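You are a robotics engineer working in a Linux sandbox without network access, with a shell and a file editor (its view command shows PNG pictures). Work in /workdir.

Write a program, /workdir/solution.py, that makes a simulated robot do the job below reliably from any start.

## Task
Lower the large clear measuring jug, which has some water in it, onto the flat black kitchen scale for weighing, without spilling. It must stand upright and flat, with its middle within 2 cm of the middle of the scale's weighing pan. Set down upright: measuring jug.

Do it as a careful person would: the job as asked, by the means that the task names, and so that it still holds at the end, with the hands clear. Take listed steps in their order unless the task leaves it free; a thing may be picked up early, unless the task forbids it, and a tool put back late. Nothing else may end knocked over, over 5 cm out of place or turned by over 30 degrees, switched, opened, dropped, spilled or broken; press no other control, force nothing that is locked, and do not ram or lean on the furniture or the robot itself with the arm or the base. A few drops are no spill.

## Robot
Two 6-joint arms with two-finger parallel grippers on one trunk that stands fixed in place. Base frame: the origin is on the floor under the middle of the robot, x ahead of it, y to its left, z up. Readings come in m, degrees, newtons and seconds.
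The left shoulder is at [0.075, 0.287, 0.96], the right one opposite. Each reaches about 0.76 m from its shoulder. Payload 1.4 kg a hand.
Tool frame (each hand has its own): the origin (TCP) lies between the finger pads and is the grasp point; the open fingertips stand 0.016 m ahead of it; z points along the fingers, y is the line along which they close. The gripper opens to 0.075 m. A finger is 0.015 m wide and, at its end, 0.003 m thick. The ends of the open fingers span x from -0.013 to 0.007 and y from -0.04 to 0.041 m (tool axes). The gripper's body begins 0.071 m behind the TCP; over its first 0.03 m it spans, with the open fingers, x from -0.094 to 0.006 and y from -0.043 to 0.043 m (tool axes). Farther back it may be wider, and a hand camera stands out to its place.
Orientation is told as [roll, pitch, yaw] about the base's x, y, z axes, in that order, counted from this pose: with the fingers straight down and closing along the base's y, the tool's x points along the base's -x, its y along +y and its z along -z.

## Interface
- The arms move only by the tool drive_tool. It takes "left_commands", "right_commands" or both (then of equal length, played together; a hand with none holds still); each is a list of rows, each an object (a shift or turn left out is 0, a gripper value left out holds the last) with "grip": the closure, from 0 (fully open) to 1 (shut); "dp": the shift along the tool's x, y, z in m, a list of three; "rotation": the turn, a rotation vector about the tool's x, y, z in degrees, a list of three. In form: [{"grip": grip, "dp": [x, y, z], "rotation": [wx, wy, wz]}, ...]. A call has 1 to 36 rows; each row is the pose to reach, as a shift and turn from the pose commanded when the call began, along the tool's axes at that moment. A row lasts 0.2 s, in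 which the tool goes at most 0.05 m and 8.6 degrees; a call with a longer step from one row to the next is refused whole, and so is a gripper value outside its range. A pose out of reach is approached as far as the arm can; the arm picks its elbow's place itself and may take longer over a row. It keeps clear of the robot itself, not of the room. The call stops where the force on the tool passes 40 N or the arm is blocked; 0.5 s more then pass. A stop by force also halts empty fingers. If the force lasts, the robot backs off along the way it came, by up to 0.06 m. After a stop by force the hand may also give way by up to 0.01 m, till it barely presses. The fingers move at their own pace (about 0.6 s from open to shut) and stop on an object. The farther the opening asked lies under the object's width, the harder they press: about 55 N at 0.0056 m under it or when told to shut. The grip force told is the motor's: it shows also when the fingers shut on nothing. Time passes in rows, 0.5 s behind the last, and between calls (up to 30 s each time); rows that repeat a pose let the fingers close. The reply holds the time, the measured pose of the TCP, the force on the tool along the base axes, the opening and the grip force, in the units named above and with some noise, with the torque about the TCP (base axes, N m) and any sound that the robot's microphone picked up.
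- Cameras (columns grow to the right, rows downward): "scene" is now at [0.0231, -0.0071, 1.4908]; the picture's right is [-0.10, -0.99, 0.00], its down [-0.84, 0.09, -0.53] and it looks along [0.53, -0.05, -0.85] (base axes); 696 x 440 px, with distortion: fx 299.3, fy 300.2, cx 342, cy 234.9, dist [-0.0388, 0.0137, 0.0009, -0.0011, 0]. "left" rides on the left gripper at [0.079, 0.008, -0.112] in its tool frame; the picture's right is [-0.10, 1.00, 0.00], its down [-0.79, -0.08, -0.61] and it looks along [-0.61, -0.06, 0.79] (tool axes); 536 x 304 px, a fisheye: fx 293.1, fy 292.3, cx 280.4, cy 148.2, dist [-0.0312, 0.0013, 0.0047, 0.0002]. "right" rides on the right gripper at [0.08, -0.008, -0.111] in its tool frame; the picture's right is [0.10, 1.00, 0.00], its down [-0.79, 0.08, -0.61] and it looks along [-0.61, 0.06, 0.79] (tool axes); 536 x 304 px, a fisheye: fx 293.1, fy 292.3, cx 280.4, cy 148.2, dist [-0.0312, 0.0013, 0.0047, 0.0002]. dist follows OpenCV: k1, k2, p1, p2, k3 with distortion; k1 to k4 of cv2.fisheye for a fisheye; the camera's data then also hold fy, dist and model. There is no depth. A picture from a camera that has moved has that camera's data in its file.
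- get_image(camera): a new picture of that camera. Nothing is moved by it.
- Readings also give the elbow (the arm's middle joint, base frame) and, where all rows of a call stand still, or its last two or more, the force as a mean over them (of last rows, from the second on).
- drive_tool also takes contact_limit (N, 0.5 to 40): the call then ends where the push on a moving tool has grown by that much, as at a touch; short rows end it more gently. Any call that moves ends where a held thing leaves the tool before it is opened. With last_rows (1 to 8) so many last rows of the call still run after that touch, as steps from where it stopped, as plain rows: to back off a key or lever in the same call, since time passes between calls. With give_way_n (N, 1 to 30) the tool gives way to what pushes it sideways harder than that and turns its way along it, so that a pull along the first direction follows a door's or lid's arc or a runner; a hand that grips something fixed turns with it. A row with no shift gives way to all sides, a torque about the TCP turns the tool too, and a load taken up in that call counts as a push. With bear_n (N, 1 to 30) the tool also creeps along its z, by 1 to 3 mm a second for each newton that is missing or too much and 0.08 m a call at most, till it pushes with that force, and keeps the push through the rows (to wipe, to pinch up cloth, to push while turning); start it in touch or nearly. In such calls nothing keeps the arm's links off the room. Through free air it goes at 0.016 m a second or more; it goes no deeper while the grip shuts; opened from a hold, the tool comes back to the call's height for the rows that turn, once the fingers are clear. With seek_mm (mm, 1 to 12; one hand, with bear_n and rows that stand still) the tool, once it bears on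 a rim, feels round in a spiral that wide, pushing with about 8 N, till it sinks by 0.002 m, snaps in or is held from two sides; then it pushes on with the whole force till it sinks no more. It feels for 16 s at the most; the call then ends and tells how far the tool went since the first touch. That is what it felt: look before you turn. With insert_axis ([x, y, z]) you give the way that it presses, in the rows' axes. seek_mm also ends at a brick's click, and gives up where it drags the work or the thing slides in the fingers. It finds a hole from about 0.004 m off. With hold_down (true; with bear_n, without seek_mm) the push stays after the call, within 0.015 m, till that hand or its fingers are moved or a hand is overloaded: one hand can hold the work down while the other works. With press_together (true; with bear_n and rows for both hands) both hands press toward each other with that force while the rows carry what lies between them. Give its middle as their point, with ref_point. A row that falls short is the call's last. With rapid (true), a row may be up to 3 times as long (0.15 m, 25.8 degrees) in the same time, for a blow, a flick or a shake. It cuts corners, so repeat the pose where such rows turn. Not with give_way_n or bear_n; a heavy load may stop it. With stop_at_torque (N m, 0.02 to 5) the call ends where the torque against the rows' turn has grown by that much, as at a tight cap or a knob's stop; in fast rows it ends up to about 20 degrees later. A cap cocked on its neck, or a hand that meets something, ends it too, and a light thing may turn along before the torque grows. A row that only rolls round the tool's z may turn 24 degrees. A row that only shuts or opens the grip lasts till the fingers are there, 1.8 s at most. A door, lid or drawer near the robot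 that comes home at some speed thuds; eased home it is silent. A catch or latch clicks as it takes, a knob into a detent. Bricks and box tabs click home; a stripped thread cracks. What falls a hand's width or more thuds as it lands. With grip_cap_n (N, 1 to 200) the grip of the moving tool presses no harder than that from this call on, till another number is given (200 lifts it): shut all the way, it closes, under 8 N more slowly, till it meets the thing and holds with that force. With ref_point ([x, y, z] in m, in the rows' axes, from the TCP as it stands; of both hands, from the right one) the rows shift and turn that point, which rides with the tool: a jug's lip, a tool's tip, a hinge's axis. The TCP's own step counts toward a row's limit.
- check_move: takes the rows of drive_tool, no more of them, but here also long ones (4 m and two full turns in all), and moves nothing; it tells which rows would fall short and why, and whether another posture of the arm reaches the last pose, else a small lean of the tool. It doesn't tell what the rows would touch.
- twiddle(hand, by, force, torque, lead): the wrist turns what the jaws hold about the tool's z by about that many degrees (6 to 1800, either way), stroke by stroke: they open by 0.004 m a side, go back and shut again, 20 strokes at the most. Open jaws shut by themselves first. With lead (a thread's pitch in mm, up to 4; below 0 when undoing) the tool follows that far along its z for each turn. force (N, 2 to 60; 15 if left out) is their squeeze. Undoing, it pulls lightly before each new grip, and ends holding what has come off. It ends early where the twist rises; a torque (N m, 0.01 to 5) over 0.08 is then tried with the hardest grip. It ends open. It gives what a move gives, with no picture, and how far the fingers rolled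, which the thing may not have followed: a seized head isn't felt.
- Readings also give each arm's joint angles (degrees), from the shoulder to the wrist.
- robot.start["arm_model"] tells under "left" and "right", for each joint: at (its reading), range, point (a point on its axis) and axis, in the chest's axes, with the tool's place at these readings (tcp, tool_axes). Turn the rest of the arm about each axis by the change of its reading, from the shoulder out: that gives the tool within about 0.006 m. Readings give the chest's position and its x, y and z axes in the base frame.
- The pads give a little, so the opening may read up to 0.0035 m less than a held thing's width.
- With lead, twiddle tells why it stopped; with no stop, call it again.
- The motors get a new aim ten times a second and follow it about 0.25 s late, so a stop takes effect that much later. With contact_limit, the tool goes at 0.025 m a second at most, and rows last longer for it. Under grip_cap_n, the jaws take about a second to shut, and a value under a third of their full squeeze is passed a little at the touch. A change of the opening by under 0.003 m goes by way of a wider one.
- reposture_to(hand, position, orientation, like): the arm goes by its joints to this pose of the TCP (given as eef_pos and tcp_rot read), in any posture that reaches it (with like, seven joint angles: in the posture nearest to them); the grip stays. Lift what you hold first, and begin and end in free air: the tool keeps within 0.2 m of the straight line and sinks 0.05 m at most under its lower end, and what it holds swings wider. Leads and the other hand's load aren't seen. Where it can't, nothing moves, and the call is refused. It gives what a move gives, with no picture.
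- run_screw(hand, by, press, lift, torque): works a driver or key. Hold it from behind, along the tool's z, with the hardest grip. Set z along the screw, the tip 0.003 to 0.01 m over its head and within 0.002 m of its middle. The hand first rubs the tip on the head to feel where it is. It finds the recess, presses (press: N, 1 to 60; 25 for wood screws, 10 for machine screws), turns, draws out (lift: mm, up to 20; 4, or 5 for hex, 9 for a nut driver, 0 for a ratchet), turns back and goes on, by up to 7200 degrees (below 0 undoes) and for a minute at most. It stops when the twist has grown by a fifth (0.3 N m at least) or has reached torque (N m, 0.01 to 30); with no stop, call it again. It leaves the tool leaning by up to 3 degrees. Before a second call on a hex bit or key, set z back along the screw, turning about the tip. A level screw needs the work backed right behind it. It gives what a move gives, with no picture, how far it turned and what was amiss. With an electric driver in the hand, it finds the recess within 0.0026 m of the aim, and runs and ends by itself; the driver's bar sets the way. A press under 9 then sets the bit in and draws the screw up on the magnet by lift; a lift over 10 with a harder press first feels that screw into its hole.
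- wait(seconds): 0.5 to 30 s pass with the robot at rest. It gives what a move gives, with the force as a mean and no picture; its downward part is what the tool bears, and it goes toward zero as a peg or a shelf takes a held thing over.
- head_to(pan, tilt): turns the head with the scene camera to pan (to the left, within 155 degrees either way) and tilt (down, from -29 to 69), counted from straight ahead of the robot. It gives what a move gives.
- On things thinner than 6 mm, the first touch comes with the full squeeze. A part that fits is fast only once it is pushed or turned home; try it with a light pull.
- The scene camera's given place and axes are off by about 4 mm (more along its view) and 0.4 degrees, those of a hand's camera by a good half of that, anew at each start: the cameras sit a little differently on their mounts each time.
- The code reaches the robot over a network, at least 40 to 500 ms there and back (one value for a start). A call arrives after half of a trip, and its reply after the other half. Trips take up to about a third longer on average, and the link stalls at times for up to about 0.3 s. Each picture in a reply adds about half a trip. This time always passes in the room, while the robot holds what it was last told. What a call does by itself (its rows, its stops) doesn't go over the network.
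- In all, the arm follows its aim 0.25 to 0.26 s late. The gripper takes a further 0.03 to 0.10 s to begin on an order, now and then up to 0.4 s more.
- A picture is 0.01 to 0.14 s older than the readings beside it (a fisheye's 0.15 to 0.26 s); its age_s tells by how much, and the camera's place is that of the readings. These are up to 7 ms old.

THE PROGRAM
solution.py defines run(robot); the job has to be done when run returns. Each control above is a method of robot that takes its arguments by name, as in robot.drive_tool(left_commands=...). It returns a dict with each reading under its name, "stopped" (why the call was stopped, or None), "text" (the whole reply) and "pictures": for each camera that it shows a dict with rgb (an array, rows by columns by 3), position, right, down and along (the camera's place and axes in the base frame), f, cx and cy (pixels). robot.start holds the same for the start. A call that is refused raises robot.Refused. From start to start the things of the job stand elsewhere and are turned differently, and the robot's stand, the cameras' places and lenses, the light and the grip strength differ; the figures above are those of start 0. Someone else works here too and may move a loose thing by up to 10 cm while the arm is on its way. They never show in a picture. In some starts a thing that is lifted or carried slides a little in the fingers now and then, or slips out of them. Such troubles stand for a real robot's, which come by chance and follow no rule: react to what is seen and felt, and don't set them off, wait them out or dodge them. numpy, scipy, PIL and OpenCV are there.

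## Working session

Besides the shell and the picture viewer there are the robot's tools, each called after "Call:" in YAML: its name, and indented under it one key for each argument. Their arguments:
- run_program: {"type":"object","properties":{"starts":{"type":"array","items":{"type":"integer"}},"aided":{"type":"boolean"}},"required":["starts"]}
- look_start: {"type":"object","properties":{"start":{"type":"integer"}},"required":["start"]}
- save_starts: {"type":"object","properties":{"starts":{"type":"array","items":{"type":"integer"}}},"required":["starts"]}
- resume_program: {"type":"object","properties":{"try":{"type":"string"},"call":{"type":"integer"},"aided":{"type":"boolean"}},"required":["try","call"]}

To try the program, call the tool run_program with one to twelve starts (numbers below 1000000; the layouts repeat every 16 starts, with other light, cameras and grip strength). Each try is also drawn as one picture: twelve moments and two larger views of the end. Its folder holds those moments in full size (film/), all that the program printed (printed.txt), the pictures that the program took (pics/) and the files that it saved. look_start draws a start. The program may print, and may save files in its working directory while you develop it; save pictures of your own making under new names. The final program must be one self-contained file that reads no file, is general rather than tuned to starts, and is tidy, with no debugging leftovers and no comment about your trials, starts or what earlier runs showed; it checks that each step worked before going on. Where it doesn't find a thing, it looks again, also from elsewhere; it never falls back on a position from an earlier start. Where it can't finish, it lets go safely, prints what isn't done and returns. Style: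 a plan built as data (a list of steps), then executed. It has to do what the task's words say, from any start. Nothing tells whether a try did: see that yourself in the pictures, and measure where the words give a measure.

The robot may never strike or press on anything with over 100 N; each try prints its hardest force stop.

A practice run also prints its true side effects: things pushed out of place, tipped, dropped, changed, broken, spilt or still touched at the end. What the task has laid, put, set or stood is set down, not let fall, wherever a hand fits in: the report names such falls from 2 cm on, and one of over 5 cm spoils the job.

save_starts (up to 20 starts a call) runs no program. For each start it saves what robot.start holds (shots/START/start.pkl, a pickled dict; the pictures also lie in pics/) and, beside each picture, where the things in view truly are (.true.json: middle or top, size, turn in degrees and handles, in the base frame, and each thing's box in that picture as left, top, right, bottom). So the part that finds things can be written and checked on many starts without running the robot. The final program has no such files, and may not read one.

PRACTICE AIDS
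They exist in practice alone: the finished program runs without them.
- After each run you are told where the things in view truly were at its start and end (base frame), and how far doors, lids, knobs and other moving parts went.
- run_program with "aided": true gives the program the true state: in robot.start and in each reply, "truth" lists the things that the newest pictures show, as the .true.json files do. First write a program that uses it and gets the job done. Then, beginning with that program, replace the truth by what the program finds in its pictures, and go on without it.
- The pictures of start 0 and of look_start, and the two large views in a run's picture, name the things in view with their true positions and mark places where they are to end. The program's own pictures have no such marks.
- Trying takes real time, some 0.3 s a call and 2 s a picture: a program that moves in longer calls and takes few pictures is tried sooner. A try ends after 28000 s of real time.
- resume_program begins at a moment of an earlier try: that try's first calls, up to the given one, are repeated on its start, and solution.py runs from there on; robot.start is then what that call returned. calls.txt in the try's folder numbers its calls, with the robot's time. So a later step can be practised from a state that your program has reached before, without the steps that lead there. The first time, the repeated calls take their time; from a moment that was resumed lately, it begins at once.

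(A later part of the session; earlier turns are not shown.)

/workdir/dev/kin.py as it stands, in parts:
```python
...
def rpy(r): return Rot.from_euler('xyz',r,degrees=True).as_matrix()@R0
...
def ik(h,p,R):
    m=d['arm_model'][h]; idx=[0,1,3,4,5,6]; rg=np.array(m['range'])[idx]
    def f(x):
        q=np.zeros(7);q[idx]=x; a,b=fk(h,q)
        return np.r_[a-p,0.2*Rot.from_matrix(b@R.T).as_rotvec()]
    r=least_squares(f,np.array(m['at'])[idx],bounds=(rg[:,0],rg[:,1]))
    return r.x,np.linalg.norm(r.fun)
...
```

```bash
cd /workdir/runs/004_start0; grep -v shot printed.txt | sed -e 's/right t //' -e 's/cmd \[[^]]*\]//' | head -42 | cut -c1-220; python3 -c "
import pickle,numpy as np,cv2
L=pickle.load(open('log.pkl','rb'))
ims=[r['pictures']['right']['rgb'][::-1,::-1] for r in L if 'right' in r['pictures']]
cv2.imwrite('/workdir/pics/z.png',np.vstack([np.hstack(ims[i:i+3]) for i in range(0,12,3)])[...,::-1])
"
```

```text
left t 2.5  err [ 0.0002 -0.0018  0.0002] rot [0.2, 0.0, 0.4] F [-2.0, -2.8, -2.6] [0.07, 0.0, 0.07] gap 0.0751 0.1 ([0.472, -0.143, 0.852], -90.0, 0, [0.78, 0.925])
6.3  err [-0.0004 -0.0003  0.0001] rot [0.6, -49.4, 29.2] F [1.5, -3.2, 4.3] [0.01, 0.09, -0.03] gap 0.0751 0.1 ([0.472, -0.143, 0.852], -90.0, 0, [0.78, 0.925])
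===== 0 35 0.01 0.865
9.5  err [-0.0025 -0.0019  0.0022] rot [-0.2, -55.1, 89.7] F [-3.0, 0.8, 0.8] [0.06, 0.03, -0.01] gap 0.0751 0.0 ([0.472, -0.143, 0.852], -90.0, 0, [0.78, 0.925])
11.6  err [-0.0021 -0.0032 -0.0063] rot [1.0, -54.5, 89.1] F [3.4, -2.2, -0.6] [-0.03, 0.0, 0.03] gap 0.0751 0.2 ([0.472, -0.143, 0.852], -90.0, 0, [0.78, 0.925])
13.5  err [-0.0022 -0.0033 -0.0063] rot [1.1, -54.5, 89.1] F [3.7, -1.2, -0.7] [-0.07, -0.01, 0.01] gap 0.0531 0.1 ([0.472, -0.143, 0.852], -90.0, 0, [0.78, 0.925])
14.8  err [-0.0022 -0.0033 -0.0062] rot [1.1, -54.5, 89.1] F [4.3, -1.2, -1.7] [-0.04, -0.03, 0.02] gap 0.038 0.0 ([0.472, -0.143, 0.852], -90.0, 0, [0.78, 0.925])
16.1  err [-0.0022 -0.0032 -0.0062] rot [1.0, -54.5, 89.1] F [3.1, -2.4, -0.8] [-0.06, 0.02, 0.01] gap 0.029 0.0 ([0.472, -0.143, 0.852], -90.0, 0, [0.78, 0.925])
17.4  err [-0.0019 -0.0032 -0.0062] rot [0.9, -54.5, 89.2] F [4.1, -0.7, -0.2] [-0.04, 0.02, -0.01] gap 0.0229 0.4 ([0.471, -0.143, 0.852], -91.0, 0, [0.78, 0.925])
18.8  err [-0.0025 -0.0031 -0.0062] rot [1.4, -54.5, 88.7] F [4.5, -1.2, -0.4] [-0.05, 0.13, 0.01] gap 0.0209 54.8 ([0.47, -0.143, 0.853], -91.0, 1, [0.78, 0.926])
21.8  err [-0.0059 -0.0038 -0.0204] rot [4.3, -53.3, 86.7] F [0.4, -0.1, -6.4] [-0.05, -0.05, -0.01] gap 0.0206 54.6 ([0.467, -0.147, 0.867], -91.0, 15, [0.772, 0.961])
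([0.467, -0.147, 0.867], -91.0, 16, [0.772, 0.961])
34.4  err [-0.0005 -0.0033  0.0056] rot [-0.1, -54.6, 89.7] F [1.3, -1.6, 2.6] [0.1, 0.12, 0.08] gap 0.0206 55.6 ([0.472, -0.144, 0.858], -91.0, 6, [0.776, 0.941])
35.9  err [ 0.0003 -0.003   0.0055] rot [-0.8, -54.6, 90.4] F [-0.1, -0.2, 1.2] [-0.06, 0.13, 0.0] gap 0.0296 0.1 ([0.474, -0.149, 0.852], -91.0, 0, [0.78, 0.925])
37.7  err [ 0.0013 -0.0018  0.0016] rot [-0.6, -54.6, 90.2] F [1.4, -0.9, 0.6] [-0.01, 0.04, 0.03] gap 0.0745 0.0 ([0.474, -0.149, 0.852], -91.0, 0, [0.78, 0.925])
39.2  err [0.     0.0024 0.0023] rot [-0.5, -55.1, 90.2] F [-5.4, 2.7, 0.0] [0.05, 0.0, -0.01] gap 0.0745 0.0 ([0.474, -0.149, 0.852], -91.0, 0, [0.78, 0.925])
===== 0 35 0.01 0.895
40.8  err [-0.0019  0.0033 -0.008 ] rot [1.9, -55.2, 87.6] F [3.0, -0.5, -2.5] [0.08, -0.04, 0.01] gap 0.0745 0.0 ([0.474, -0.149, 0.852], -91.0, 0, [0.78, 0.925])
42.9  err [-0.0008 -0.003  -0.0055] rot [1.1, -54.4, 88.1] F [4.3, -2.2, 0.0] [-0.08, 0.01, 0.03] gap 0.0745 0.0 ([0.474, -0.149, 0.852], -91.0, 0, [0.78, 0.925])
44.6  err [-0.0008 -0.0028 -0.0054] rot [1.1, -54.4, 88.2] F [3.9, -2.3, 0.2] [-0.05, 0.01, 0.01] gap 0.0525 0.0 ([0.474, -0.149, 0.852], -91.0, 0, [0.78, 0.925])
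45.9  err [-0.0009 -0.003  -0.0054] rot [1.2, -54.4, 88.1] F [3.3, -0.2, -1.0] [-0.08, 0.03, 0.04] gap 0.0374 0.0 ([0.474, -0.149, 0.852], -91.0, 0, [0.78, 0.925])
47.2  err [-0.0008 -0.0026 -0.0053] rot [1.2, -54.4, 88.1] F [3.6, -1.7, 0.2] [-0.06, 0.01, 0.0] gap 0.0284 0.0 ([0.474, -0.149, 0.852], -91.0, 0, [0.78, 0.925])
48.7  err [-0.0005 -0.0026 -0.0053] rot [1.1, -54.4, 88.2] F [4.2, -0.9, 0.2] [0.0, 0.05, 0.01] gap 0.0229 1.6 ([0.473, -0.149, 0.852], -91.0, 0, [0.78, 0.925])
49.8  err [-0.002  -0.0025 -0.0052] rot [1.7, -54.5, 87.4] F [-3.9, 1.0, 1.0] [-0.09, 0.08, -0.09] gap 0.0206 54.4 ([0.471, -0.148, 0.854], -89.0, 1, [0.779, 0.928])
52.8  err [-0.0044 -0.0089 -0.0266] rot [4.7, -51.5, 85.7] F [0.7, 0.0, -6.6] [-0.25, -0.02, -0.02] gap 0.0206 54.6 ([0.467, -0.157, 0.877], -89.0, 3, [0.8, 0.954])
([0.467, -0.158, 0.878], -89.0, 3, [0.8, 0.955])
65.5  err [-0.0035 -0.0064 -0.0017] rot [1.5, -52.9, 87.9] F [1.2, -1.0, 1.4] [-0.09, 0.2, 0.03] gap 0.0206 54.8 ([0.468, -0.154, 0.855], -89.0, 2, [0.778, 0.931])
67.0  err [-0.0003 -0.0028 -0.0005] rot [0.2, -54.3, 88.8] F [2.7, -0.5, 0.7] [-0.06, 0.05, 0.02] gap 0.0296 0.1 ([0.47, -0.156, 0.852], -90.0, 0, [0.78, 0.925])
68.5  err [-0.0002 -0.003  -0.0018] rot [-0.1, -54.3, 88.9] F [3.1, -2.0, 1.0] [0.02, -0.01, 0.03] gap 0.0751 0.1 ([0.47, -0.156, 0.852], -90.0, 0, [0.78, 0.925])
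70.0  err [-0.0005  0.0019  0.0025] rot [-0.4, -55.2, 89.3] F [-7.1, 4.1, 0.5] [0.02, -0.02, -0.05] gap 0.0751 0.1 ([0.47, -0.156, 0.852], -90.0, 0, [0.78, 0.925])
===== 25 35 0.01 0.88
72.2  err [ 0.0009  0.0012 -0.0017] rot [0.8, -55.1, 64.8] F [3.3, -1.3, 1.0] [0.04, 0.02, 0.01] gap 0.0751 0.1 ([0.47, -0.156, 0.852], -90.0, 0, [0.78, 0.925])
74.4  err [-0.0038  0.0007  0.0014] rot [0.8, -55.0, 64.6] F [-4.4, 0.4, 0.8] [0.01, 0.06, 0.04] gap 0.0751 0.0 ([0.47, -0.156, 0.852], -90.0, 0, [0.78, 0.925])
76.0  err [-0.0027  0.0005  0.0018] rot [0.2, -55.1, 65.2] F [-2.6, -0.6, 1.4] [-0.02, 0.02, 0.0] gap 0.0531 0.0 ([0.47, -0.156, 0.852], -90.0, 0, [0.78, 0.925])
77.3  err [-0.0007  0.0006  0.0025] rot [0.1, -55.3, 64.8] F [-1.9, -0.7, 0.7] [0.03, -0.03, 0.01] gap 0.038 0.1 ([0.47, -0.156, 0.852], -90.0, 0, [0.78, 0.925])
STOPPED stopped in row 2 (right hand): the held thing left the tool; the commanded pose is now the measured one
78.7  err [-0.0011  0.0009  0.0022] rot [-0.1, -55.1, 65.2] F [3.8, -1.7, -0.1] [-0.01, 0.03, 0.09] gap 0.0313 0.0 ([0.474, -0.155, 0.852], -93.0, 0, [0.78, 0.925])
79.8  err [-0.0017  0.      0.0019] rot [-0.1, -55.2, 65.3] F [-3.9, 0.2, 0.6] [-0.09, -0.01, 0.06] gap 0.0232 4.6 ([0.484, -0.154, 0.854], -102.0, 2, [0.778, 0.931])
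81.2  err [-0.0036  0.0011  0.0006] rot [1.6, -55.4, 63.8] F [-2.2, 1.0, 1.3] [-0.13, 0.1, 0.05] gap 0.0206 55.0 ([0.495, -0.158, 0.853], -111.0, 0, [0.78, 0.926])
84.7  err [-0.0123 -0.0036 -0.0208] rot [5.2, -51.9, 60.2] F [-1.2, 0.5, -5.6] [-0.07, 0.04, 0.04] gap 0.0212 55.0 ([0.483, -0.175, 0.859], -113.0, 7, [0.775, 0.943])
([0.484, -0.175, 0.86], -114.0, 7, [0.775, 0.944])
97.3  err [0.0004 0.0014 0.0162] rot [0.2, -57.3, 64.9] F [-1.8, -2.1, 6.3] [0.3, 0.21, 0.14] gap 0.0212 54.9 ([0.5, -0.167, 0.854], -113.0, 1, [0.779, 0.928])
```

View /workdir/pics/z.png

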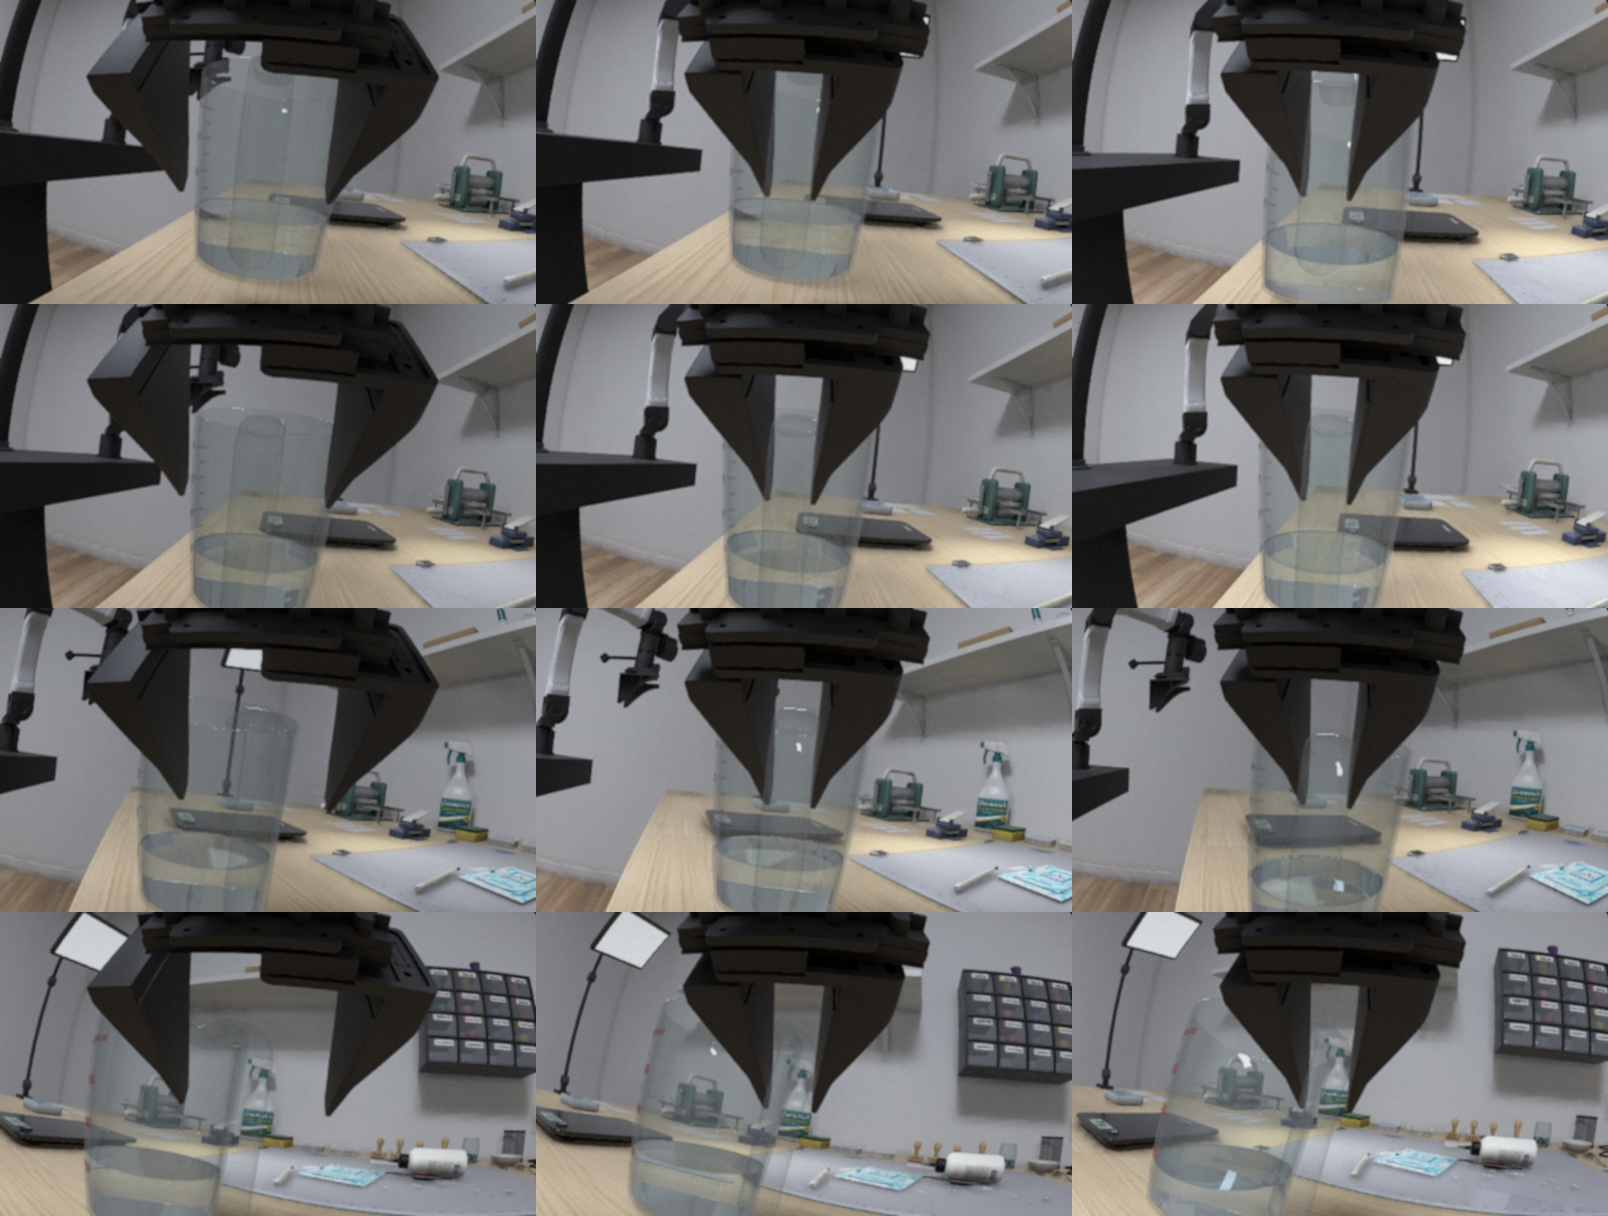

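```bash
cd /workdir/runs/003_start0; python3 -c "
import pickle,numpy as np,cv2
L=pickle.load(open('log.pkl','rb'))
P=[r['pictures']['right'] for r in L if 'right' in r['pictures']]
def proj(p,X):
    d=X-p['position']; x=d@p['right'];y=d@p['down'];z=d@p['along']; r=np.hypot(x,y); t=np.arctan2(r,z);k=p['dist']
    s=t*(1+k[0]*t**2+k[1]*t**4+k[2]*t**6+k[3]*t**8)/r
    return (p['cx']+p['f']*x*s).astype('f'),(p['cy']+p['fy']*y*s).astype('f')
out=[]
for i,ax in ((0,'y'),(7,'y'),(4,'x')):
    a,z=np.meshgrid(np.arange(500)*0.0004,0.96-np.arange(500)*0.0004)
    X=np.stack([a*0+0.472,-0.05-a,z],-1) if ax=='y' else np.stack([0.372+a,a*0-0.223,z],-1)
    im=cv2.remap(P[i]['rgb'],*proj(P[i],X),cv2.INTER_CUBIC)
    out.append(np.clip((im.astype(float)-70)*2.2,0,255).astype('u1'))
cv2.imwrite('/workdir/pics/z.png',np.hstack(out)[...,::-1])
"
```

```text
(no output)
```

View /workdir/pics/z.png

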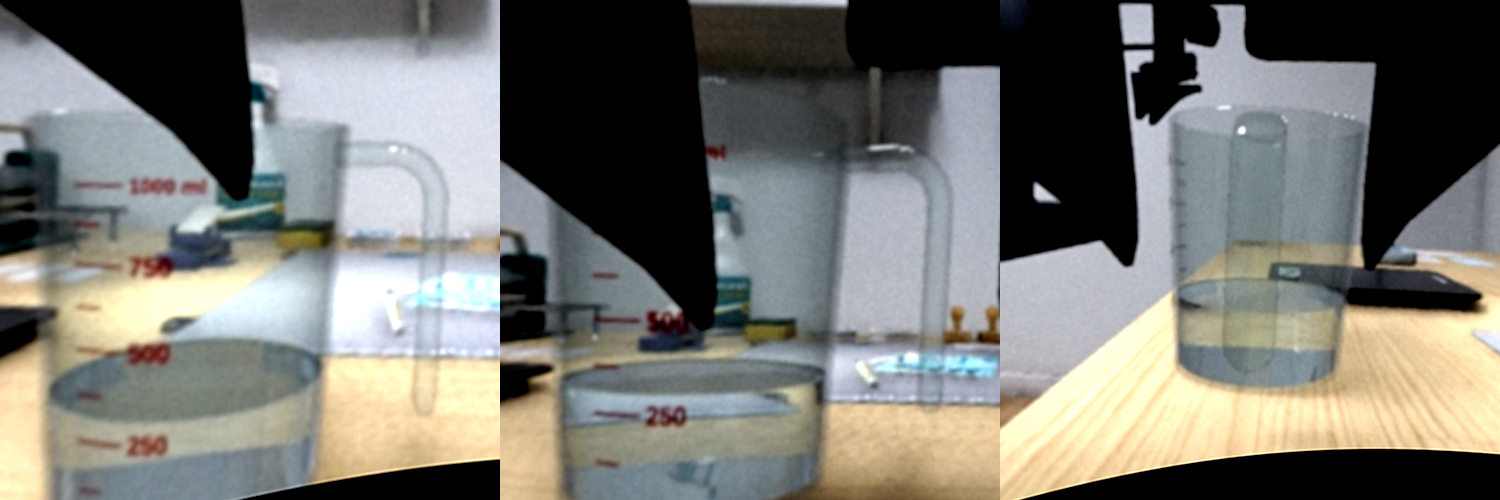

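```bash
cd /workdir/dev; cat > r2.py <<'E'
from kin import *
import json
U=lambda a:np.array([np.cos(np.radians(a)),np.sin(np.radians(a)),0])
def ok(p,az,e):
    q,err=ik('right',p,rpy([0,e-90,az])); return err<1e-3 and q[2]>35 and abs(q[3])<80 and q[4]>15 and abs(q[5])<108,q
for s in range(16):
    t=json.load(open(f'../shots/{s}/pics/000_scene.true.json'))['things'][0]
    c=np.array(t['centre'])+[0,0.014,0]; c[2]=0.9
    print(s,c[:2],[ (e,max([az for az in range(40,105,5) if ok(c-0.084*U(az),az,e)[0] and ok(c-0.14*U(az),az,e)[0]],default=0)) for e in (20,25,30,35,45)])
np.set_printoptions(precision=0,suppress=True)
for c in [(0.698,0.13),(0.648,0.18),(0.598,0.13),(0.698,0.18)]:
    for e in (10,20,25,30,35):
        print(c,e,[(az,round(ik('right',np.r_[c,z]-0.084*U(az),rpy([0,e-90,az]))[0][2])) for z in (0.92,0.97) for az in (25,35,45,55)])
E
python3 r2.py
```

```text
0 [ 0.472 -0.129] [(20, 80), (25, 80), (30, 85), (35, 85), (45, 90)]
1 [ 0.474 -0.071] [(20, 85), (25, 90), (30, 90), (35, 95), (45, 95)]
2 [ 0.573 -0.06 ] [(20, 85), (25, 85), (30, 85), (35, 85), (45, 85)]
3 [ 0.439 -0.119] [(20, 80), (25, 80), (30, 85), (35, 90), (45, 95)]
4 [ 0.653 -0.084] [(20, 75), (25, 75), (30, 75), (35, 70), (45, 65)]
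5 [ 0.548 -0.232] [(20, 65), (25, 70), (30, 70), (35, 70), (45, 75)]
6 [ 0.584 -0.016] [(20, 85), (25, 85), (30, 85), (35, 85), (45, 85)]
7 [ 0.536 -0.212] [(20, 70), (25, 70), (30, 75), (35, 75), (45, 80)]
8 [ 0.528 -0.186] [(20, 70), (25, 75), (30, 75), (35, 80), (45, 80)]
9 [ 0.623 -0.116] [(20, 75), (25, 75), (30, 75), (35, 75), (45, 75)]
10 [ 0.431 -0.25 ] [(20, 55), (25, 55), (30, 60), (35, 65), (45, 70)]
11 [ 0.556 -0.244] [(20, 65), (25, 70), (30, 70), (35, 70), (45, 75)]
12 [ 0.491 -0.089] [(20, 85), (25, 85), (30, 90), (35, 90), (45, 95)]
13 [ 0.586 -0.287] [(20, 60), (25, 65), (30, 65), (35, 65), (45, 65)]
14 [ 0.558 -0.209] [(20, 70), (25, 70), (30, 75), (35, 75), (45, 75)]
15 [ 0.479 -0.142] [(20, 75), (25, 80), (30, 80), (35, 85), (45, 90)]
(0.698, 0.13) 10 [(25, 76), (35, 77), (45, 75), (55, 67), (25, 72), (35, 74), (45, 71), (55, 63)]
(0.698, 0.13) 20 [(25, 65), (35, 67), (45, 63), (55, 54), (25, 58), (35, 61), (45, 57), (55, 46)]
(0.698, 0.13) 25 [(25, 56), (35, 59), (45, 55), (55, 44), (25, 47), (35, 50), (45, 46), (55, 29)]
(0.698, 0.13) 30 [(25, 45), (35, 48), (45, 43), (55, 23), (25, 29), (35, 34), (45, 25), (55, 14)]
(0.698, 0.13) 35 [(25, 21), (35, 29), (45, 14), (55, 14), (25, 14), (35, 14), (45, 14), (55, 14)]
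(0.648, 0.18) 10 [(25, 77), (35, 81), (45, 81), (55, 76), (25, 74), (35, 78), (45, 78), (55, 73)]
(0.648, 0.18) 20 [(25, 67), (35, 71), (45, 71), (55, 65), (25, 60), (35, 65), (45, 65), (55, 59)]
(0.648, 0.18) 25 [(25, 59), (35, 64), (45, 63), (55, 57), (25, 50), (35, 56), (45, 56), (55, 49)]
(0.648, 0.18) 30 [(25, 48), (35, 54), (45, 54), (55, 46), (25, 35), (35, 43), (45, 43), (55, 32)]
(0.648, 0.18) 35 [(25, 30), (35, 40), (45, 40), (55, 27), (25, 14), (35, 14), (45, 14), (55, 14)]
(0.598, 0.13) 10 [(25, 103), (35, 106), (45, 105), (55, 101), (25, 99), (35, 103), (45, 102), (55, 98)]
(0.598, 0.13) 20 [(25, 95), (35, 98), (45, 97), (55, 93), (25, 90), (35, 93), (45, 92), (55, 88)]
(0.598, 0.13) 25 [(25, 89), (35, 92), (45, 92), (55, 88), (25, 83), (35, 87), (45, 86), (55, 82)]
(0.598, 0.13) 30 [(25, 83), (35, 86), (45, 86), (55, 81), (25, 76), (35, 80), (45, 79), (55, 74)]
(0.598, 0.13) 35 [(25, 76), (35, 79), (45, 78), (55, 74), (25, 67), (35, 71), (45, 71), (55, 65)]
(0.698, 0.18) 10 [(25, 60), (35, 64), (45, 62), (55, 54), (25, 55), (35, 60), (45, 58), (55, 49)]
(0.698, 0.18) 20 [(25, 44), (35, 50), (45, 47), (55, 35), (25, 33), (35, 41), (45, 38), (55, 14)]
(0.698, 0.18) 25 [(25, 28), (35, 37), (45, 33), (55, 14), (25, 14), (35, 14), (45, 14), (55, 14)]
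(0.698, 0.18) 30 [(25, 14), (35, 14), (45, 14), (55, 14), (25, 14), (35, 14), (45, 14), (55, 14)]
(0.698, 0.18) 35 [(25, 14), (35, 14), (45, 14), (55, 14), (25, 14), (35, 14), (45, 14), (55, 14)]
```

```bash
cd /workdir/dev; cat > vis.py <<'E'
import cv2
import numpy as np
from scipy.ndimage import map_coordinates
from scipy.spatial.transform import Rotation

TABLE_Z = 0.78
UP = np.array([0.0, 0.0, 1.0])
G=dict(rb=0.050,rt=0.060,H=0.145,hw=0.041,rw=0.0525,zb=0.002,hz=0.134,hx=0.094,hx2=0.093,hz2=0.03,hr=0.017,ht=0.0045,hwid=0.011,sp=0.014)

def unit(v):
    return v / (np.linalg.norm(v, axis=-1, keepdims=True) + 1e-12)

class View:
    def __init__(self, picture):
        self.rgb = np.asarray(picture["rgb"], np.float32)
        self.position = np.array(picture["position"], float)
        self.axes = np.array([picture[k] for k in ("right", "down", "along")], float)
        self.focal = np.array([picture["f"], picture.get("fy", picture["f"])])
        self.centre = np.array([picture["cx"], picture["cy"]])
        self.dist = np.array(picture.get("dist", np.zeros(5)), float)
        self.fisheye = picture.get("model") == "fisheye"
        self.clear = np.ones(self.rgb.shape[:2], np.float32)
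        self.fields = {}

    def project(self, points):
        x, y, z = np.moveaxis((points - self.position) @ self.axes.T, -1, 0)
        k = self.dist
        if self.fisheye:
            r = np.hypot(x, y) + 1e-9
            t = np.arctan2(r, z)
            s = t * (1 + t**2 * (k[0] + t**2 * (k[1] + t**2 * (k[2] + t**2 * k[3])))) / r
            u, v = x * s, y * s
        else:
            z = np.maximum(z, 0.05)
            x, y = x / z, y / z
            q = x * x + y * y
            s = 1 + q * (k[0] + q * (k[1] + q * k[4]))
            u = x * s + 2 * k[2] * x * y + k[3] * (q + 2 * x * x)
            v = y * s + 2 * k[3] * x * y + k[2] * (q + 2 * y * y)
        return np.stack([u, v], -1) * self.focal + self.centre

    def field(self, blur):
        if blur not in self.fields:
            log = np.log(cv2.GaussianBlur(self.rgb, (0, 0), blur) + 12)
            total = 0
            for mix, floor in (((-0.6, -0.4, 0), 0.02), ((-1, 0.5, 0.5), 0.012)):
                gy, gx = np.gradient(log @ np.float32(mix) * blur)
                energy = cv2.GaussianBlur(gx * gx + gy * gy, (0, 0), 2 * blur)
                total = total + np.dstack([gx, gy]) / np.sqrt(energy + floor**2)[..., None]
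            self.fields[blur] = (total * self.clear[..., None]).astype(np.float32)
        return self.fields[blur]

def sample(image, pixels):
    return cv2.remap(image, pixels.astype(np.float32), None, cv2.INTER_LINEAR)

def jug_outline(eye, up):
    """eye (N,3), up (N,3) in jug frame -> dict of (points, tangents, inward)"""
    g=G
    n=len(eye)
    bearing=np.arctan2(eye[:,1],eye[:,0])[:,None]; far=np.hypot(eye[:,0],eye[:,1])[:,None]
    wall=lambda z: g['rb']+(g['rt']-g['rb'])*z/g['H']
    graze=np.arccos(np.clip(wall(eye[:,2:3])/far,-1,1))
    def radial(a): return np.stack([np.cos(a),np.sin(a),0*a],-1)
    def ring(a,r,z):
        d=radial(a); return d*np.asarray(r)[...,None]+np.asarray(z)[...,None]*UP
    parts={}
    a=bearing+np.linspace(0,2*np.pi,37)
    p=ring(a,g['rw'],g['hw']); p[...,2]-=(p[...,0]*up[:,:1]+p[...,1]*up[:,1:2])/up[:,2:3]
    parts['water']=p
    parts['foot']=ring(bearing+graze*np.linspace(-1,1,17),g['rb'],g['zb'])
    z=np.linspace(0.004,g['H']-0.02,15)
    parts['wallR']=ring(bearing+graze+0*z,wall(z),z)
    parts['wallL']=ring(bearing-graze+0*z,wall(z),z)[:,::-1]
    t=np.linspace(-1,1,21)
    a=np.where(eye[:,2:3]>g['H'],bearing+np.pi+(np.pi-graze)*t,bearing-graze*t)
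    spout=g['sp']*np.exp(-(((a%(2*np.pi))-np.pi)/0.3)**2)
    parts['rim']=ring(a,g['rt']+spout,g['H'])
    b=np.linspace(np.pi/2,0,5)
    xs=np.r_[np.linspace(0.063,g['hx']-g['hr'],4)[:-1],g['hx']-g['hr']+g['hr']*np.cos(b),np.linspace(g['hx'],g['hx2'],12)[1:]]
    zs=np.r_[[g['hz']]*3,g['hz']-g['hr']+g['hr']*np.sin(b),np.linspace(g['hz']-g['hr'],g['hz2']+0.008,12)[1:]]
    spine=np.stack([xs,0*xs,zs],-1); side=np.array([0,1.,0]); face=np.cross(unit(np.gradient(spine,axis=0)),side)
    ray=eye[:,None]-spine
    w=unit(np.stack([g['hwid']*(ray*face).sum(-1),-g['ht']*ray[...,1]],-1))
    off=g['hwid']*w[...,:1]*side+g['ht']*w[...,1:]*face
    parts['handleA']=(spine+off)[:,::-1]; parts['handleB']=spine-off
    return parts

def part_scores(view,pos,rot,blur,pix=False):
    eye=np.einsum('nji,nj->ni',rot,view.position-pos)
    out={}
    for k,p in jug_outline(eye,rot[:,2]).items():
        q=view.project(pos[:,None]+p@rot.transpose(0,2,1))
        if pix: out[k]=q; continue
        t=unit(np.diff(q,axis=1)); f=sample(view.field(blur),(q[:,1:]+q[:,:-1])/2)
        out[k]=f[...,0]*t[...,1]-f[...,1]*t[...,0]
    return out
def score(view,pos,rot,blur):
    return np.concatenate(list(part_scores(view,pos,rot,blur).values()),1).mean(1)
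def climb(f,x,spread,rounds=12,n=200,rng=np.random.default_rng(0)):
    x=np.array(x,float); cov=np.diag(np.square(spread))
    for _ in range(rounds):
        X=rng.multivariate_normal(x,cov,n); best=X[np.argsort(-f(X))[:n//8]]
        d=best-x; cov=0.25*cov+0.75*d.T@d/len(d); x=best.mean(0)
    return x,float(f(x[None])[0])
def rz(a): return Rotation.from_rotvec(np.multiply.outer(a,UP),degrees=True).as_matrix()
def draw(view,pos,rot,k=4,size=110,flip=False,lines=True):
    P=part_scores(view,pos[None],rot[None],1,True); allp=np.concatenate([p[0] for p in P.values()]); c=(allp.min(0)+allp.max(0))/2
    o=c-size/2
    im=cv2.warpAffine(view.rgb,np.float32([[k,0,-o[0]*k],[0,k,-o[1]*k]]),(int(size*k),)*2,flags=cv2.INTER_CUBIC).clip(0,255).astype('u1')
    if lines:
      for p in P.values():
        for q in p[0]: cv2.circle(im,tuple(np.round((q-o)*k).astype(int)),1,(255,0,0),-1)
    return im[::-1,::-1].copy() if flip else im
def sheet(ims,cols,name='/workdir/pics/z.png'):
    ims=list(ims)+[ims[0]*0]*(-len(ims)%cols)
    cv2.imwrite(name,np.vstack([np.hstack(ims[i:i+cols]) for i in range(0,len(ims),cols)])[...,::-1])
E
cat > t1.py <<'E'
from vis import *
import pickle,json
np.set_printoptions(precision=4,suppress=True,linewidth=200)
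ims=[]
for s in range(16):
    d=pickle.load(open(f'../shots/{s}/start.pkl','rb')); v=View(d['pictures']['scene'])
    t=json.load(open(f'../shots/{s}/pics/000_scene.true.json'))['things'][0]
    x0=np.array([t['centre'][0],t['centre'][1]+0.0125,-90]); x=x0
    for blur,sp in((2,[.01,.01,8]),(1,[.003,.003,3])):
        x,sc=climb(lambda X:score(v,np.c_[X[:,:2],X[:,0]*0+.78],rz(X[:,2]),blur),x,sp)
    pos,rot=np.r_[x[:2],.78],rz(x[2])
    print(s,x-x0,round(sc,2),{k:round(float(a.mean()),2) for k,a in part_scores(v,pos[None],rot[None],1).items()})
    ims.append(draw(v,pos,rot,3.5))
sheet([ims[i] for i in (0,1,5,6,9,10,13,15)],4)
E
python3 t1.py
```

```text
0 [ 0.0012 -0.0012 -0.5244] 1.7 {'water': 1.92, 'foot': 2.44, 'wallR': 2.29, 'wallL': 2.01, 'rim': 0.94, 'handleA': 1.31, 'handleB': 1.1}
1 [-0.001  -0.0002 -0.7834] 1.62 {'water': 1.86, 'foot': 2.38, 'wallR': 2.18, 'wallL': 2.16, 'rim': 0.89, 'handleA': 1.04, 'handleB': 1.0}
2 [ 0.0011 -0.0072 -0.0463] 1.4 {'water': 2.01, 'foot': 1.48, 'wallR': 1.89, 'wallL': 2.11, 'rim': 1.17, 'handleA': 0.2, 'handleB': 0.59}
3 [ 0.0038 -0.0037 -0.4835] 1.68 {'water': 1.95, 'foot': 2.26, 'wallR': 2.18, 'wallL': 2.03, 'rim': 1.17, 'handleA': 1.23, 'handleB': 0.98}
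4 [ 0.0019 -0.0061 41.4081] 1.04 {'water': 1.3, 'foot': 0.83, 'wallR': 1.21, 'wallL': 1.89, 'rim': 0.73, 'handleA': 0.48, 'handleB': 0.79}
5 [ 0.0048  0.0063 -0.4734] 1.47 {'water': 1.69, 'foot': 2.24, 'wallR': 2.18, 'wallL': 1.74, 'rim': 0.82, 'handleA': 1.02, 'handleB': 0.72}
6 [ 0.0015  0.0062 -1.5956] 1.72 {'water': 1.95, 'foot': 2.39, 'wallR': 2.24, 'wallL': 2.14, 'rim': 1.22, 'handleA': 0.99, 'handleB': 1.24}
7 [-0.     -0.0004 -0.0911] 1.55 {'water': 1.81, 'foot': 2.19, 'wallR': 2.26, 'wallL': 1.83, 'rim': 0.81, 'handleA': 1.16, 'handleB': 0.89}
8 [ 0.009   0.0026 -0.754 ] 1.6 {'water': 1.87, 'foot': 2.3, 'wallR': 2.19, 'wallL': 1.98, 'rim': 0.85, 'handleA': 1.08, 'handleB': 1.05}
9 [ 0.0015 -0.0009 -0.2345] 1.37 {'water': 1.29, 'foot': 2.46, 'wallR': 2.05, 'wallL': 1.86, 'rim': 0.73, 'handleA': 1.16, 'handleB': 0.59}
10 [ 0.0035  0.0037 -0.6731] 1.67 {'water': 1.95, 'foot': 2.28, 'wallR': 2.21, 'wallL': 1.73, 'rim': 1.29, 'handleA': 1.15, 'handleB': 1.05}
11 [ 0.0058 -0.0038 -2.498 ] 1.51 {'water': 1.76, 'foot': 2.36, 'wallR': 2.33, 'wallL': 2.01, 'rim': 0.9, 'handleA': 0.55, 'handleB': 0.84}
12 [  0.0033   0.0056 -23.0602] 0.92 {'water': 1.23, 'foot': 1.76, 'wallR': 0.28, 'wallL': 1.37, 'rim': 0.55, 'handleA': 0.22, 'handleB': 0.79}
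13 [ 0.0034 -0.0047 -1.1135] 1.23 {'water': 1.05, 'foot': 2.43, 'wallR': 2.13, 'wallL': 1.18, 'rim': 0.97, 'handleA': 0.72, 'handleB': 0.67}
14 [-0.0044 -0.0033 -0.3775] 1.46 {'water': 1.54, 'foot': 2.42, 'wallR': 2.25, 'wallL': 1.71, 'rim': 0.8, 'handleA': 1.1, 'handleB': 0.71}
15 [ 0.0032  0.0028 -0.6365] 1.67 {'water': 1.91, 'foot': 2.29, 'wallR': 2.23, 'wallL': 1.92, 'rim': 1.2, 'handleA': 1.15, 'handleB': 1.02}
```

View /workdir/pics/z.png

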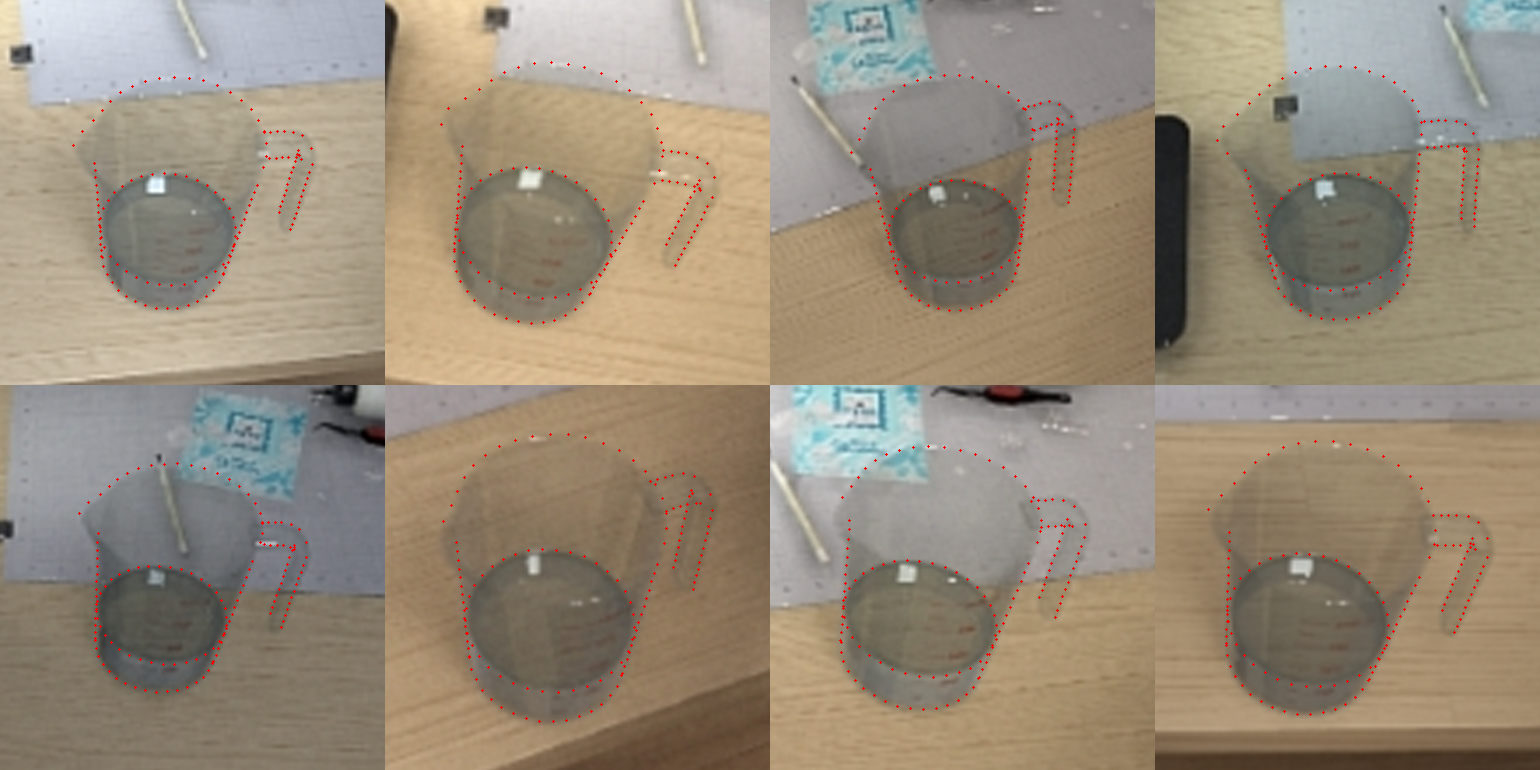

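```bash
cd /workdir/dev; cat >> vis.py <<'E'
R0=np.diag([-1.,1,-1])
def rpy(r): return Rotation.from_euler('xyz',r,degrees=True).as_matrix()@R0
def hide_hand(view,tcp,rot,gap):
    finger=np.array([[0.007,0,0.016],[-0.013,0,0.016],[0.007,0.003,0.016],[-0.013,0.003,0.016],[0.007,0,-0.06],[0.005,0.035,-0.06],[-0.075,0,-0.055],[-0.075,0.03,-0.06]])
    finger=finger+[0,gap/2,0]
    body=np.array([[x,y,z] for x in(-0.094,0.006) for y in(-0.06,0.06) for z in(-0.058,-0.1)])
    for solid in (finger,finger*[1,-1,1],body):
        hull=cv2.convexHull(np.round(view.project(tcp+solid@rot.T)).astype(np.int32))
        cv2.fillConvexPoly(view.clear,hull,0); cv2.polylines(view.clear,[hull],True,0,8)
def fit_hand(v,pos,rot):
    mid=pos+rot[:,2]*0.06; ray=unit(mid-v.position); side=unit(np.cross(ray,UP)); B=np.array([side,np.cross(side,ray),ray])
    def pose(X):
        R=Rotation.from_rotvec(X[:,3:],degrees=True).as_matrix()@rot
        return mid+X[:,:3]@B-R[:,:,2]*0.06,R
    g=np.arange(-0.04,0.041,0.003)
    X=np.array([[a,b,c,0,0,0] for a in g for b in g for c in(-0.015,0,0.015)])
    x=X[np.argmax(score(v,*pose(X),3))]
    for blur,sp in((3,[.004,.004,.012,4,4,5]),(2,[.002,.002,.006,2,2,5]),(1.2,[.001,.001,.003,1,1,2])):
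        x,sc=climb(lambda X:score(v,*pose(X),blur),x,sp,rounds=15,n=240)
    p,R=pose(x[None]); return p[0],R[0],sc
def truepose(r):
    j=[t for t in r['truth'] if t['name']=='measuring jug'][0]
    R=rz(np.array(j['yaw'])); return np.array(j['centre'])-R[:,0]*0.0125-[0,0,0.0722],R,j['tilt']
E
cat > t2.py <<'E'
from vis import *
import pickle,json
np.set_printoptions(precision=4,suppress=True,linewidth=200)
ims=[];F=[]
for run in ('003_start0','004_start0'):
  for r in pickle.load(open(f'../runs/{run}/log.pkl','rb')):
    if 'right' not in r['pictures']: continue
    v=View(r['pictures']['right']); rd=r['readings']; tcp=np.array(rd['right_eef_pos']); Rt=rpy(rd['right_tcp_rot'])
    hide_hand(v,tcp,Rt,rd['right_finger_gap'])
    p0,R0_,tilt=truepose(r)
    if tilt>3: continue
    p,R,sc=fit_hand(v,p0,R0_)
    true_tcp=p0+R0_@R.T@(tcp-p)
    print(r['tag'],'tcp err',true_tcp-tcp,'rot err',Rotation.from_matrix(R0_@R.T).as_rotvec(degrees=True).round(1),round(sc,2),{k:round(float(a.mean()),2) for k,a in part_scores(v,p[None],R[None],1.2).items()})
    F.append((v,p,R))
    keep=v.rgb.copy(); v.rgb[...,1]+=40*(1-v.clear); ims.append(draw(v,p,R,1.4,280,True)); v.rgb=keep
sheet(ims[:12],4)
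pickle.dump(F,open('F.pkl','wb'))
E
python3 t2.py
```

```text
0 tcp err [-0.0024 -0.006   0.0156] rot err [-2.9 -0.4  2.9] 0.99 {'water': 1.31, 'foot': 0.82, 'wallR': 1.25, 'wallL': 1.16, 'rim': 0.59, 'handleA': 0.56, 'handleB': 1.05}
30 tcp err [-0.0152 -0.0075  0.003 ] rot err [-0.8 -3.8 -1.6] 0.96 {'water': 0.85, 'foot': 2.42, 'wallR': 1.43, 'wallL': 1.15, 'rim': 0.31, 'handleA': 0.21, 'handleB': 0.85}
60 tcp err [-0.0078 -0.0175 -0.0037] rot err [ 0.3 -4.3  1.1] 0.91 {'water': 0.55, 'foot': 2.36, 'wallR': 1.48, 'wallL': 1.07, 'rim': 0.26, 'handleA': 0.91, 'handleB': 0.45}
90 tcp err [-0.0019 -0.012   0.0018] rot err [-2.1 -2.7  1.4] 1.09 {'water': 0.7, 'foot': 2.42, 'wallR': 1.33, 'wallL': 1.68, 'rim': 1.0, 'handleA': 0.63, 'handleB': 0.61}
90 tcp err [-0.     -0.0115 -0.0007] rot err [-1.  -2.9  1.6] 0.92 {'water': 0.49, 'foot': 2.34, 'wallR': 0.83, 'wallL': 1.65, 'rim': 0.73, 'handleA': 0.57, 'handleB': 0.57}
60 tcp err [-0.0064 -0.015  -0.0043] rot err [ 1.9 -4.9  0.1] 0.91 {'water': 0.5, 'foot': 2.24, 'wallR': 1.4, 'wallL': 1.24, 'rim': 0.48, 'handleA': 0.69, 'handleB': 0.62}
side tcp err [ 0.0172 -0.0216  0.0314] rot err [-4.3  6.2 15.5] 1.06 {'water': 1.68, 'foot': 0.11, 'wallR': 1.31, 'wallL': 1.88, 'rim': 0.59, 'handleA': 0.71, 'handleB': 0.67}
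side tcp err [-0.0066 -0.0036  0.0167] rot err [-3.1 -0.1  2.2] 0.78 {'water': 0.89, 'foot': 0.93, 'wallR': 1.1, 'wallL': 1.12, 'rim': 0.02, 'handleA': 0.38, 'handleB': 1.17}
open tcp err [ 0.0022 -0.0204  0.0006] rot err [ 1.4 -1.9  1.8] 0.69 {'water': 0.49, 'foot': 2.23, 'wallR': 0.54, 'wallL': 1.5, 'rim': -0.0, 'handleA': -0.09, 'handleB': 0.73}
closed tcp err [ 0.0219 -0.0157  0.0026] rot err [ 0.4 -1.9 13.2] 0.65 {'water': 0.41, 'foot': 2.18, 'wallR': 0.89, 'wallL': 1.05, 'rim': 0.0, 'handleA': 0.12, 'handleB': 0.51}
open tcp err [ 0.022  -0.0112 -0.0001] rot err [-0.7 -0.8 12.1] 0.77 {'water': 0.9, 'foot': 0.86, 'wallR': 0.77, 'wallL': 1.13, 'rim': 0.47, 'handleA': 0.31, 'handleB': 0.95}
closed tcp err [0.0156 0.0087 0.0111] rot err [-10.9  -3.2  13.3] 0.71 {'water': 0.91, 'foot': 0.77, 'wallR': 0.91, 'wallL': 1.3, 'rim': 0.08, 'handleA': 0.18, 'handleB': 0.88}
lifted tcp err [-0.0383 -0.0067 -0.0104] rot err [  3.7  -2.7 -23. ] 0.63 {'water': 0.81, 'foot': 0.92, 'wallR': 0.87, 'wallL': 1.34, 'rim': 0.01, 'handleA': 0.43, 'handleB': 0.14}
open tcp err [-0.0035 -0.0074  0.0097] rot err [-4.4 -1.8 -0.4] 0.83 {'water': 0.76, 'foot': 0.88, 'wallR': 1.39, 'wallL': 1.52, 'rim': 0.44, 'handleA': 0.48, 'handleB': 0.77}
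closed tcp err [-0.0281  0.0021  0.0093] rot err [ -3.4  -1.3 -15.4] 0.78 {'water': 0.91, 'foot': 0.89, 'wallR': 1.62, 'wallL': 1.33, 'rim': 0.18, 'handleA': 0.77, 'handleB': 0.03}
open tcp err [-0.0282 -0.0021  0.0016] rot err [ 1.  -4.8 -9.7] 0.67 {'water': 1.08, 'foot': 0.4, 'wallR': 1.04, 'wallL': 1.0, 'rim': 0.23, 'handleA': 0.3, 'handleB': 0.42}
```

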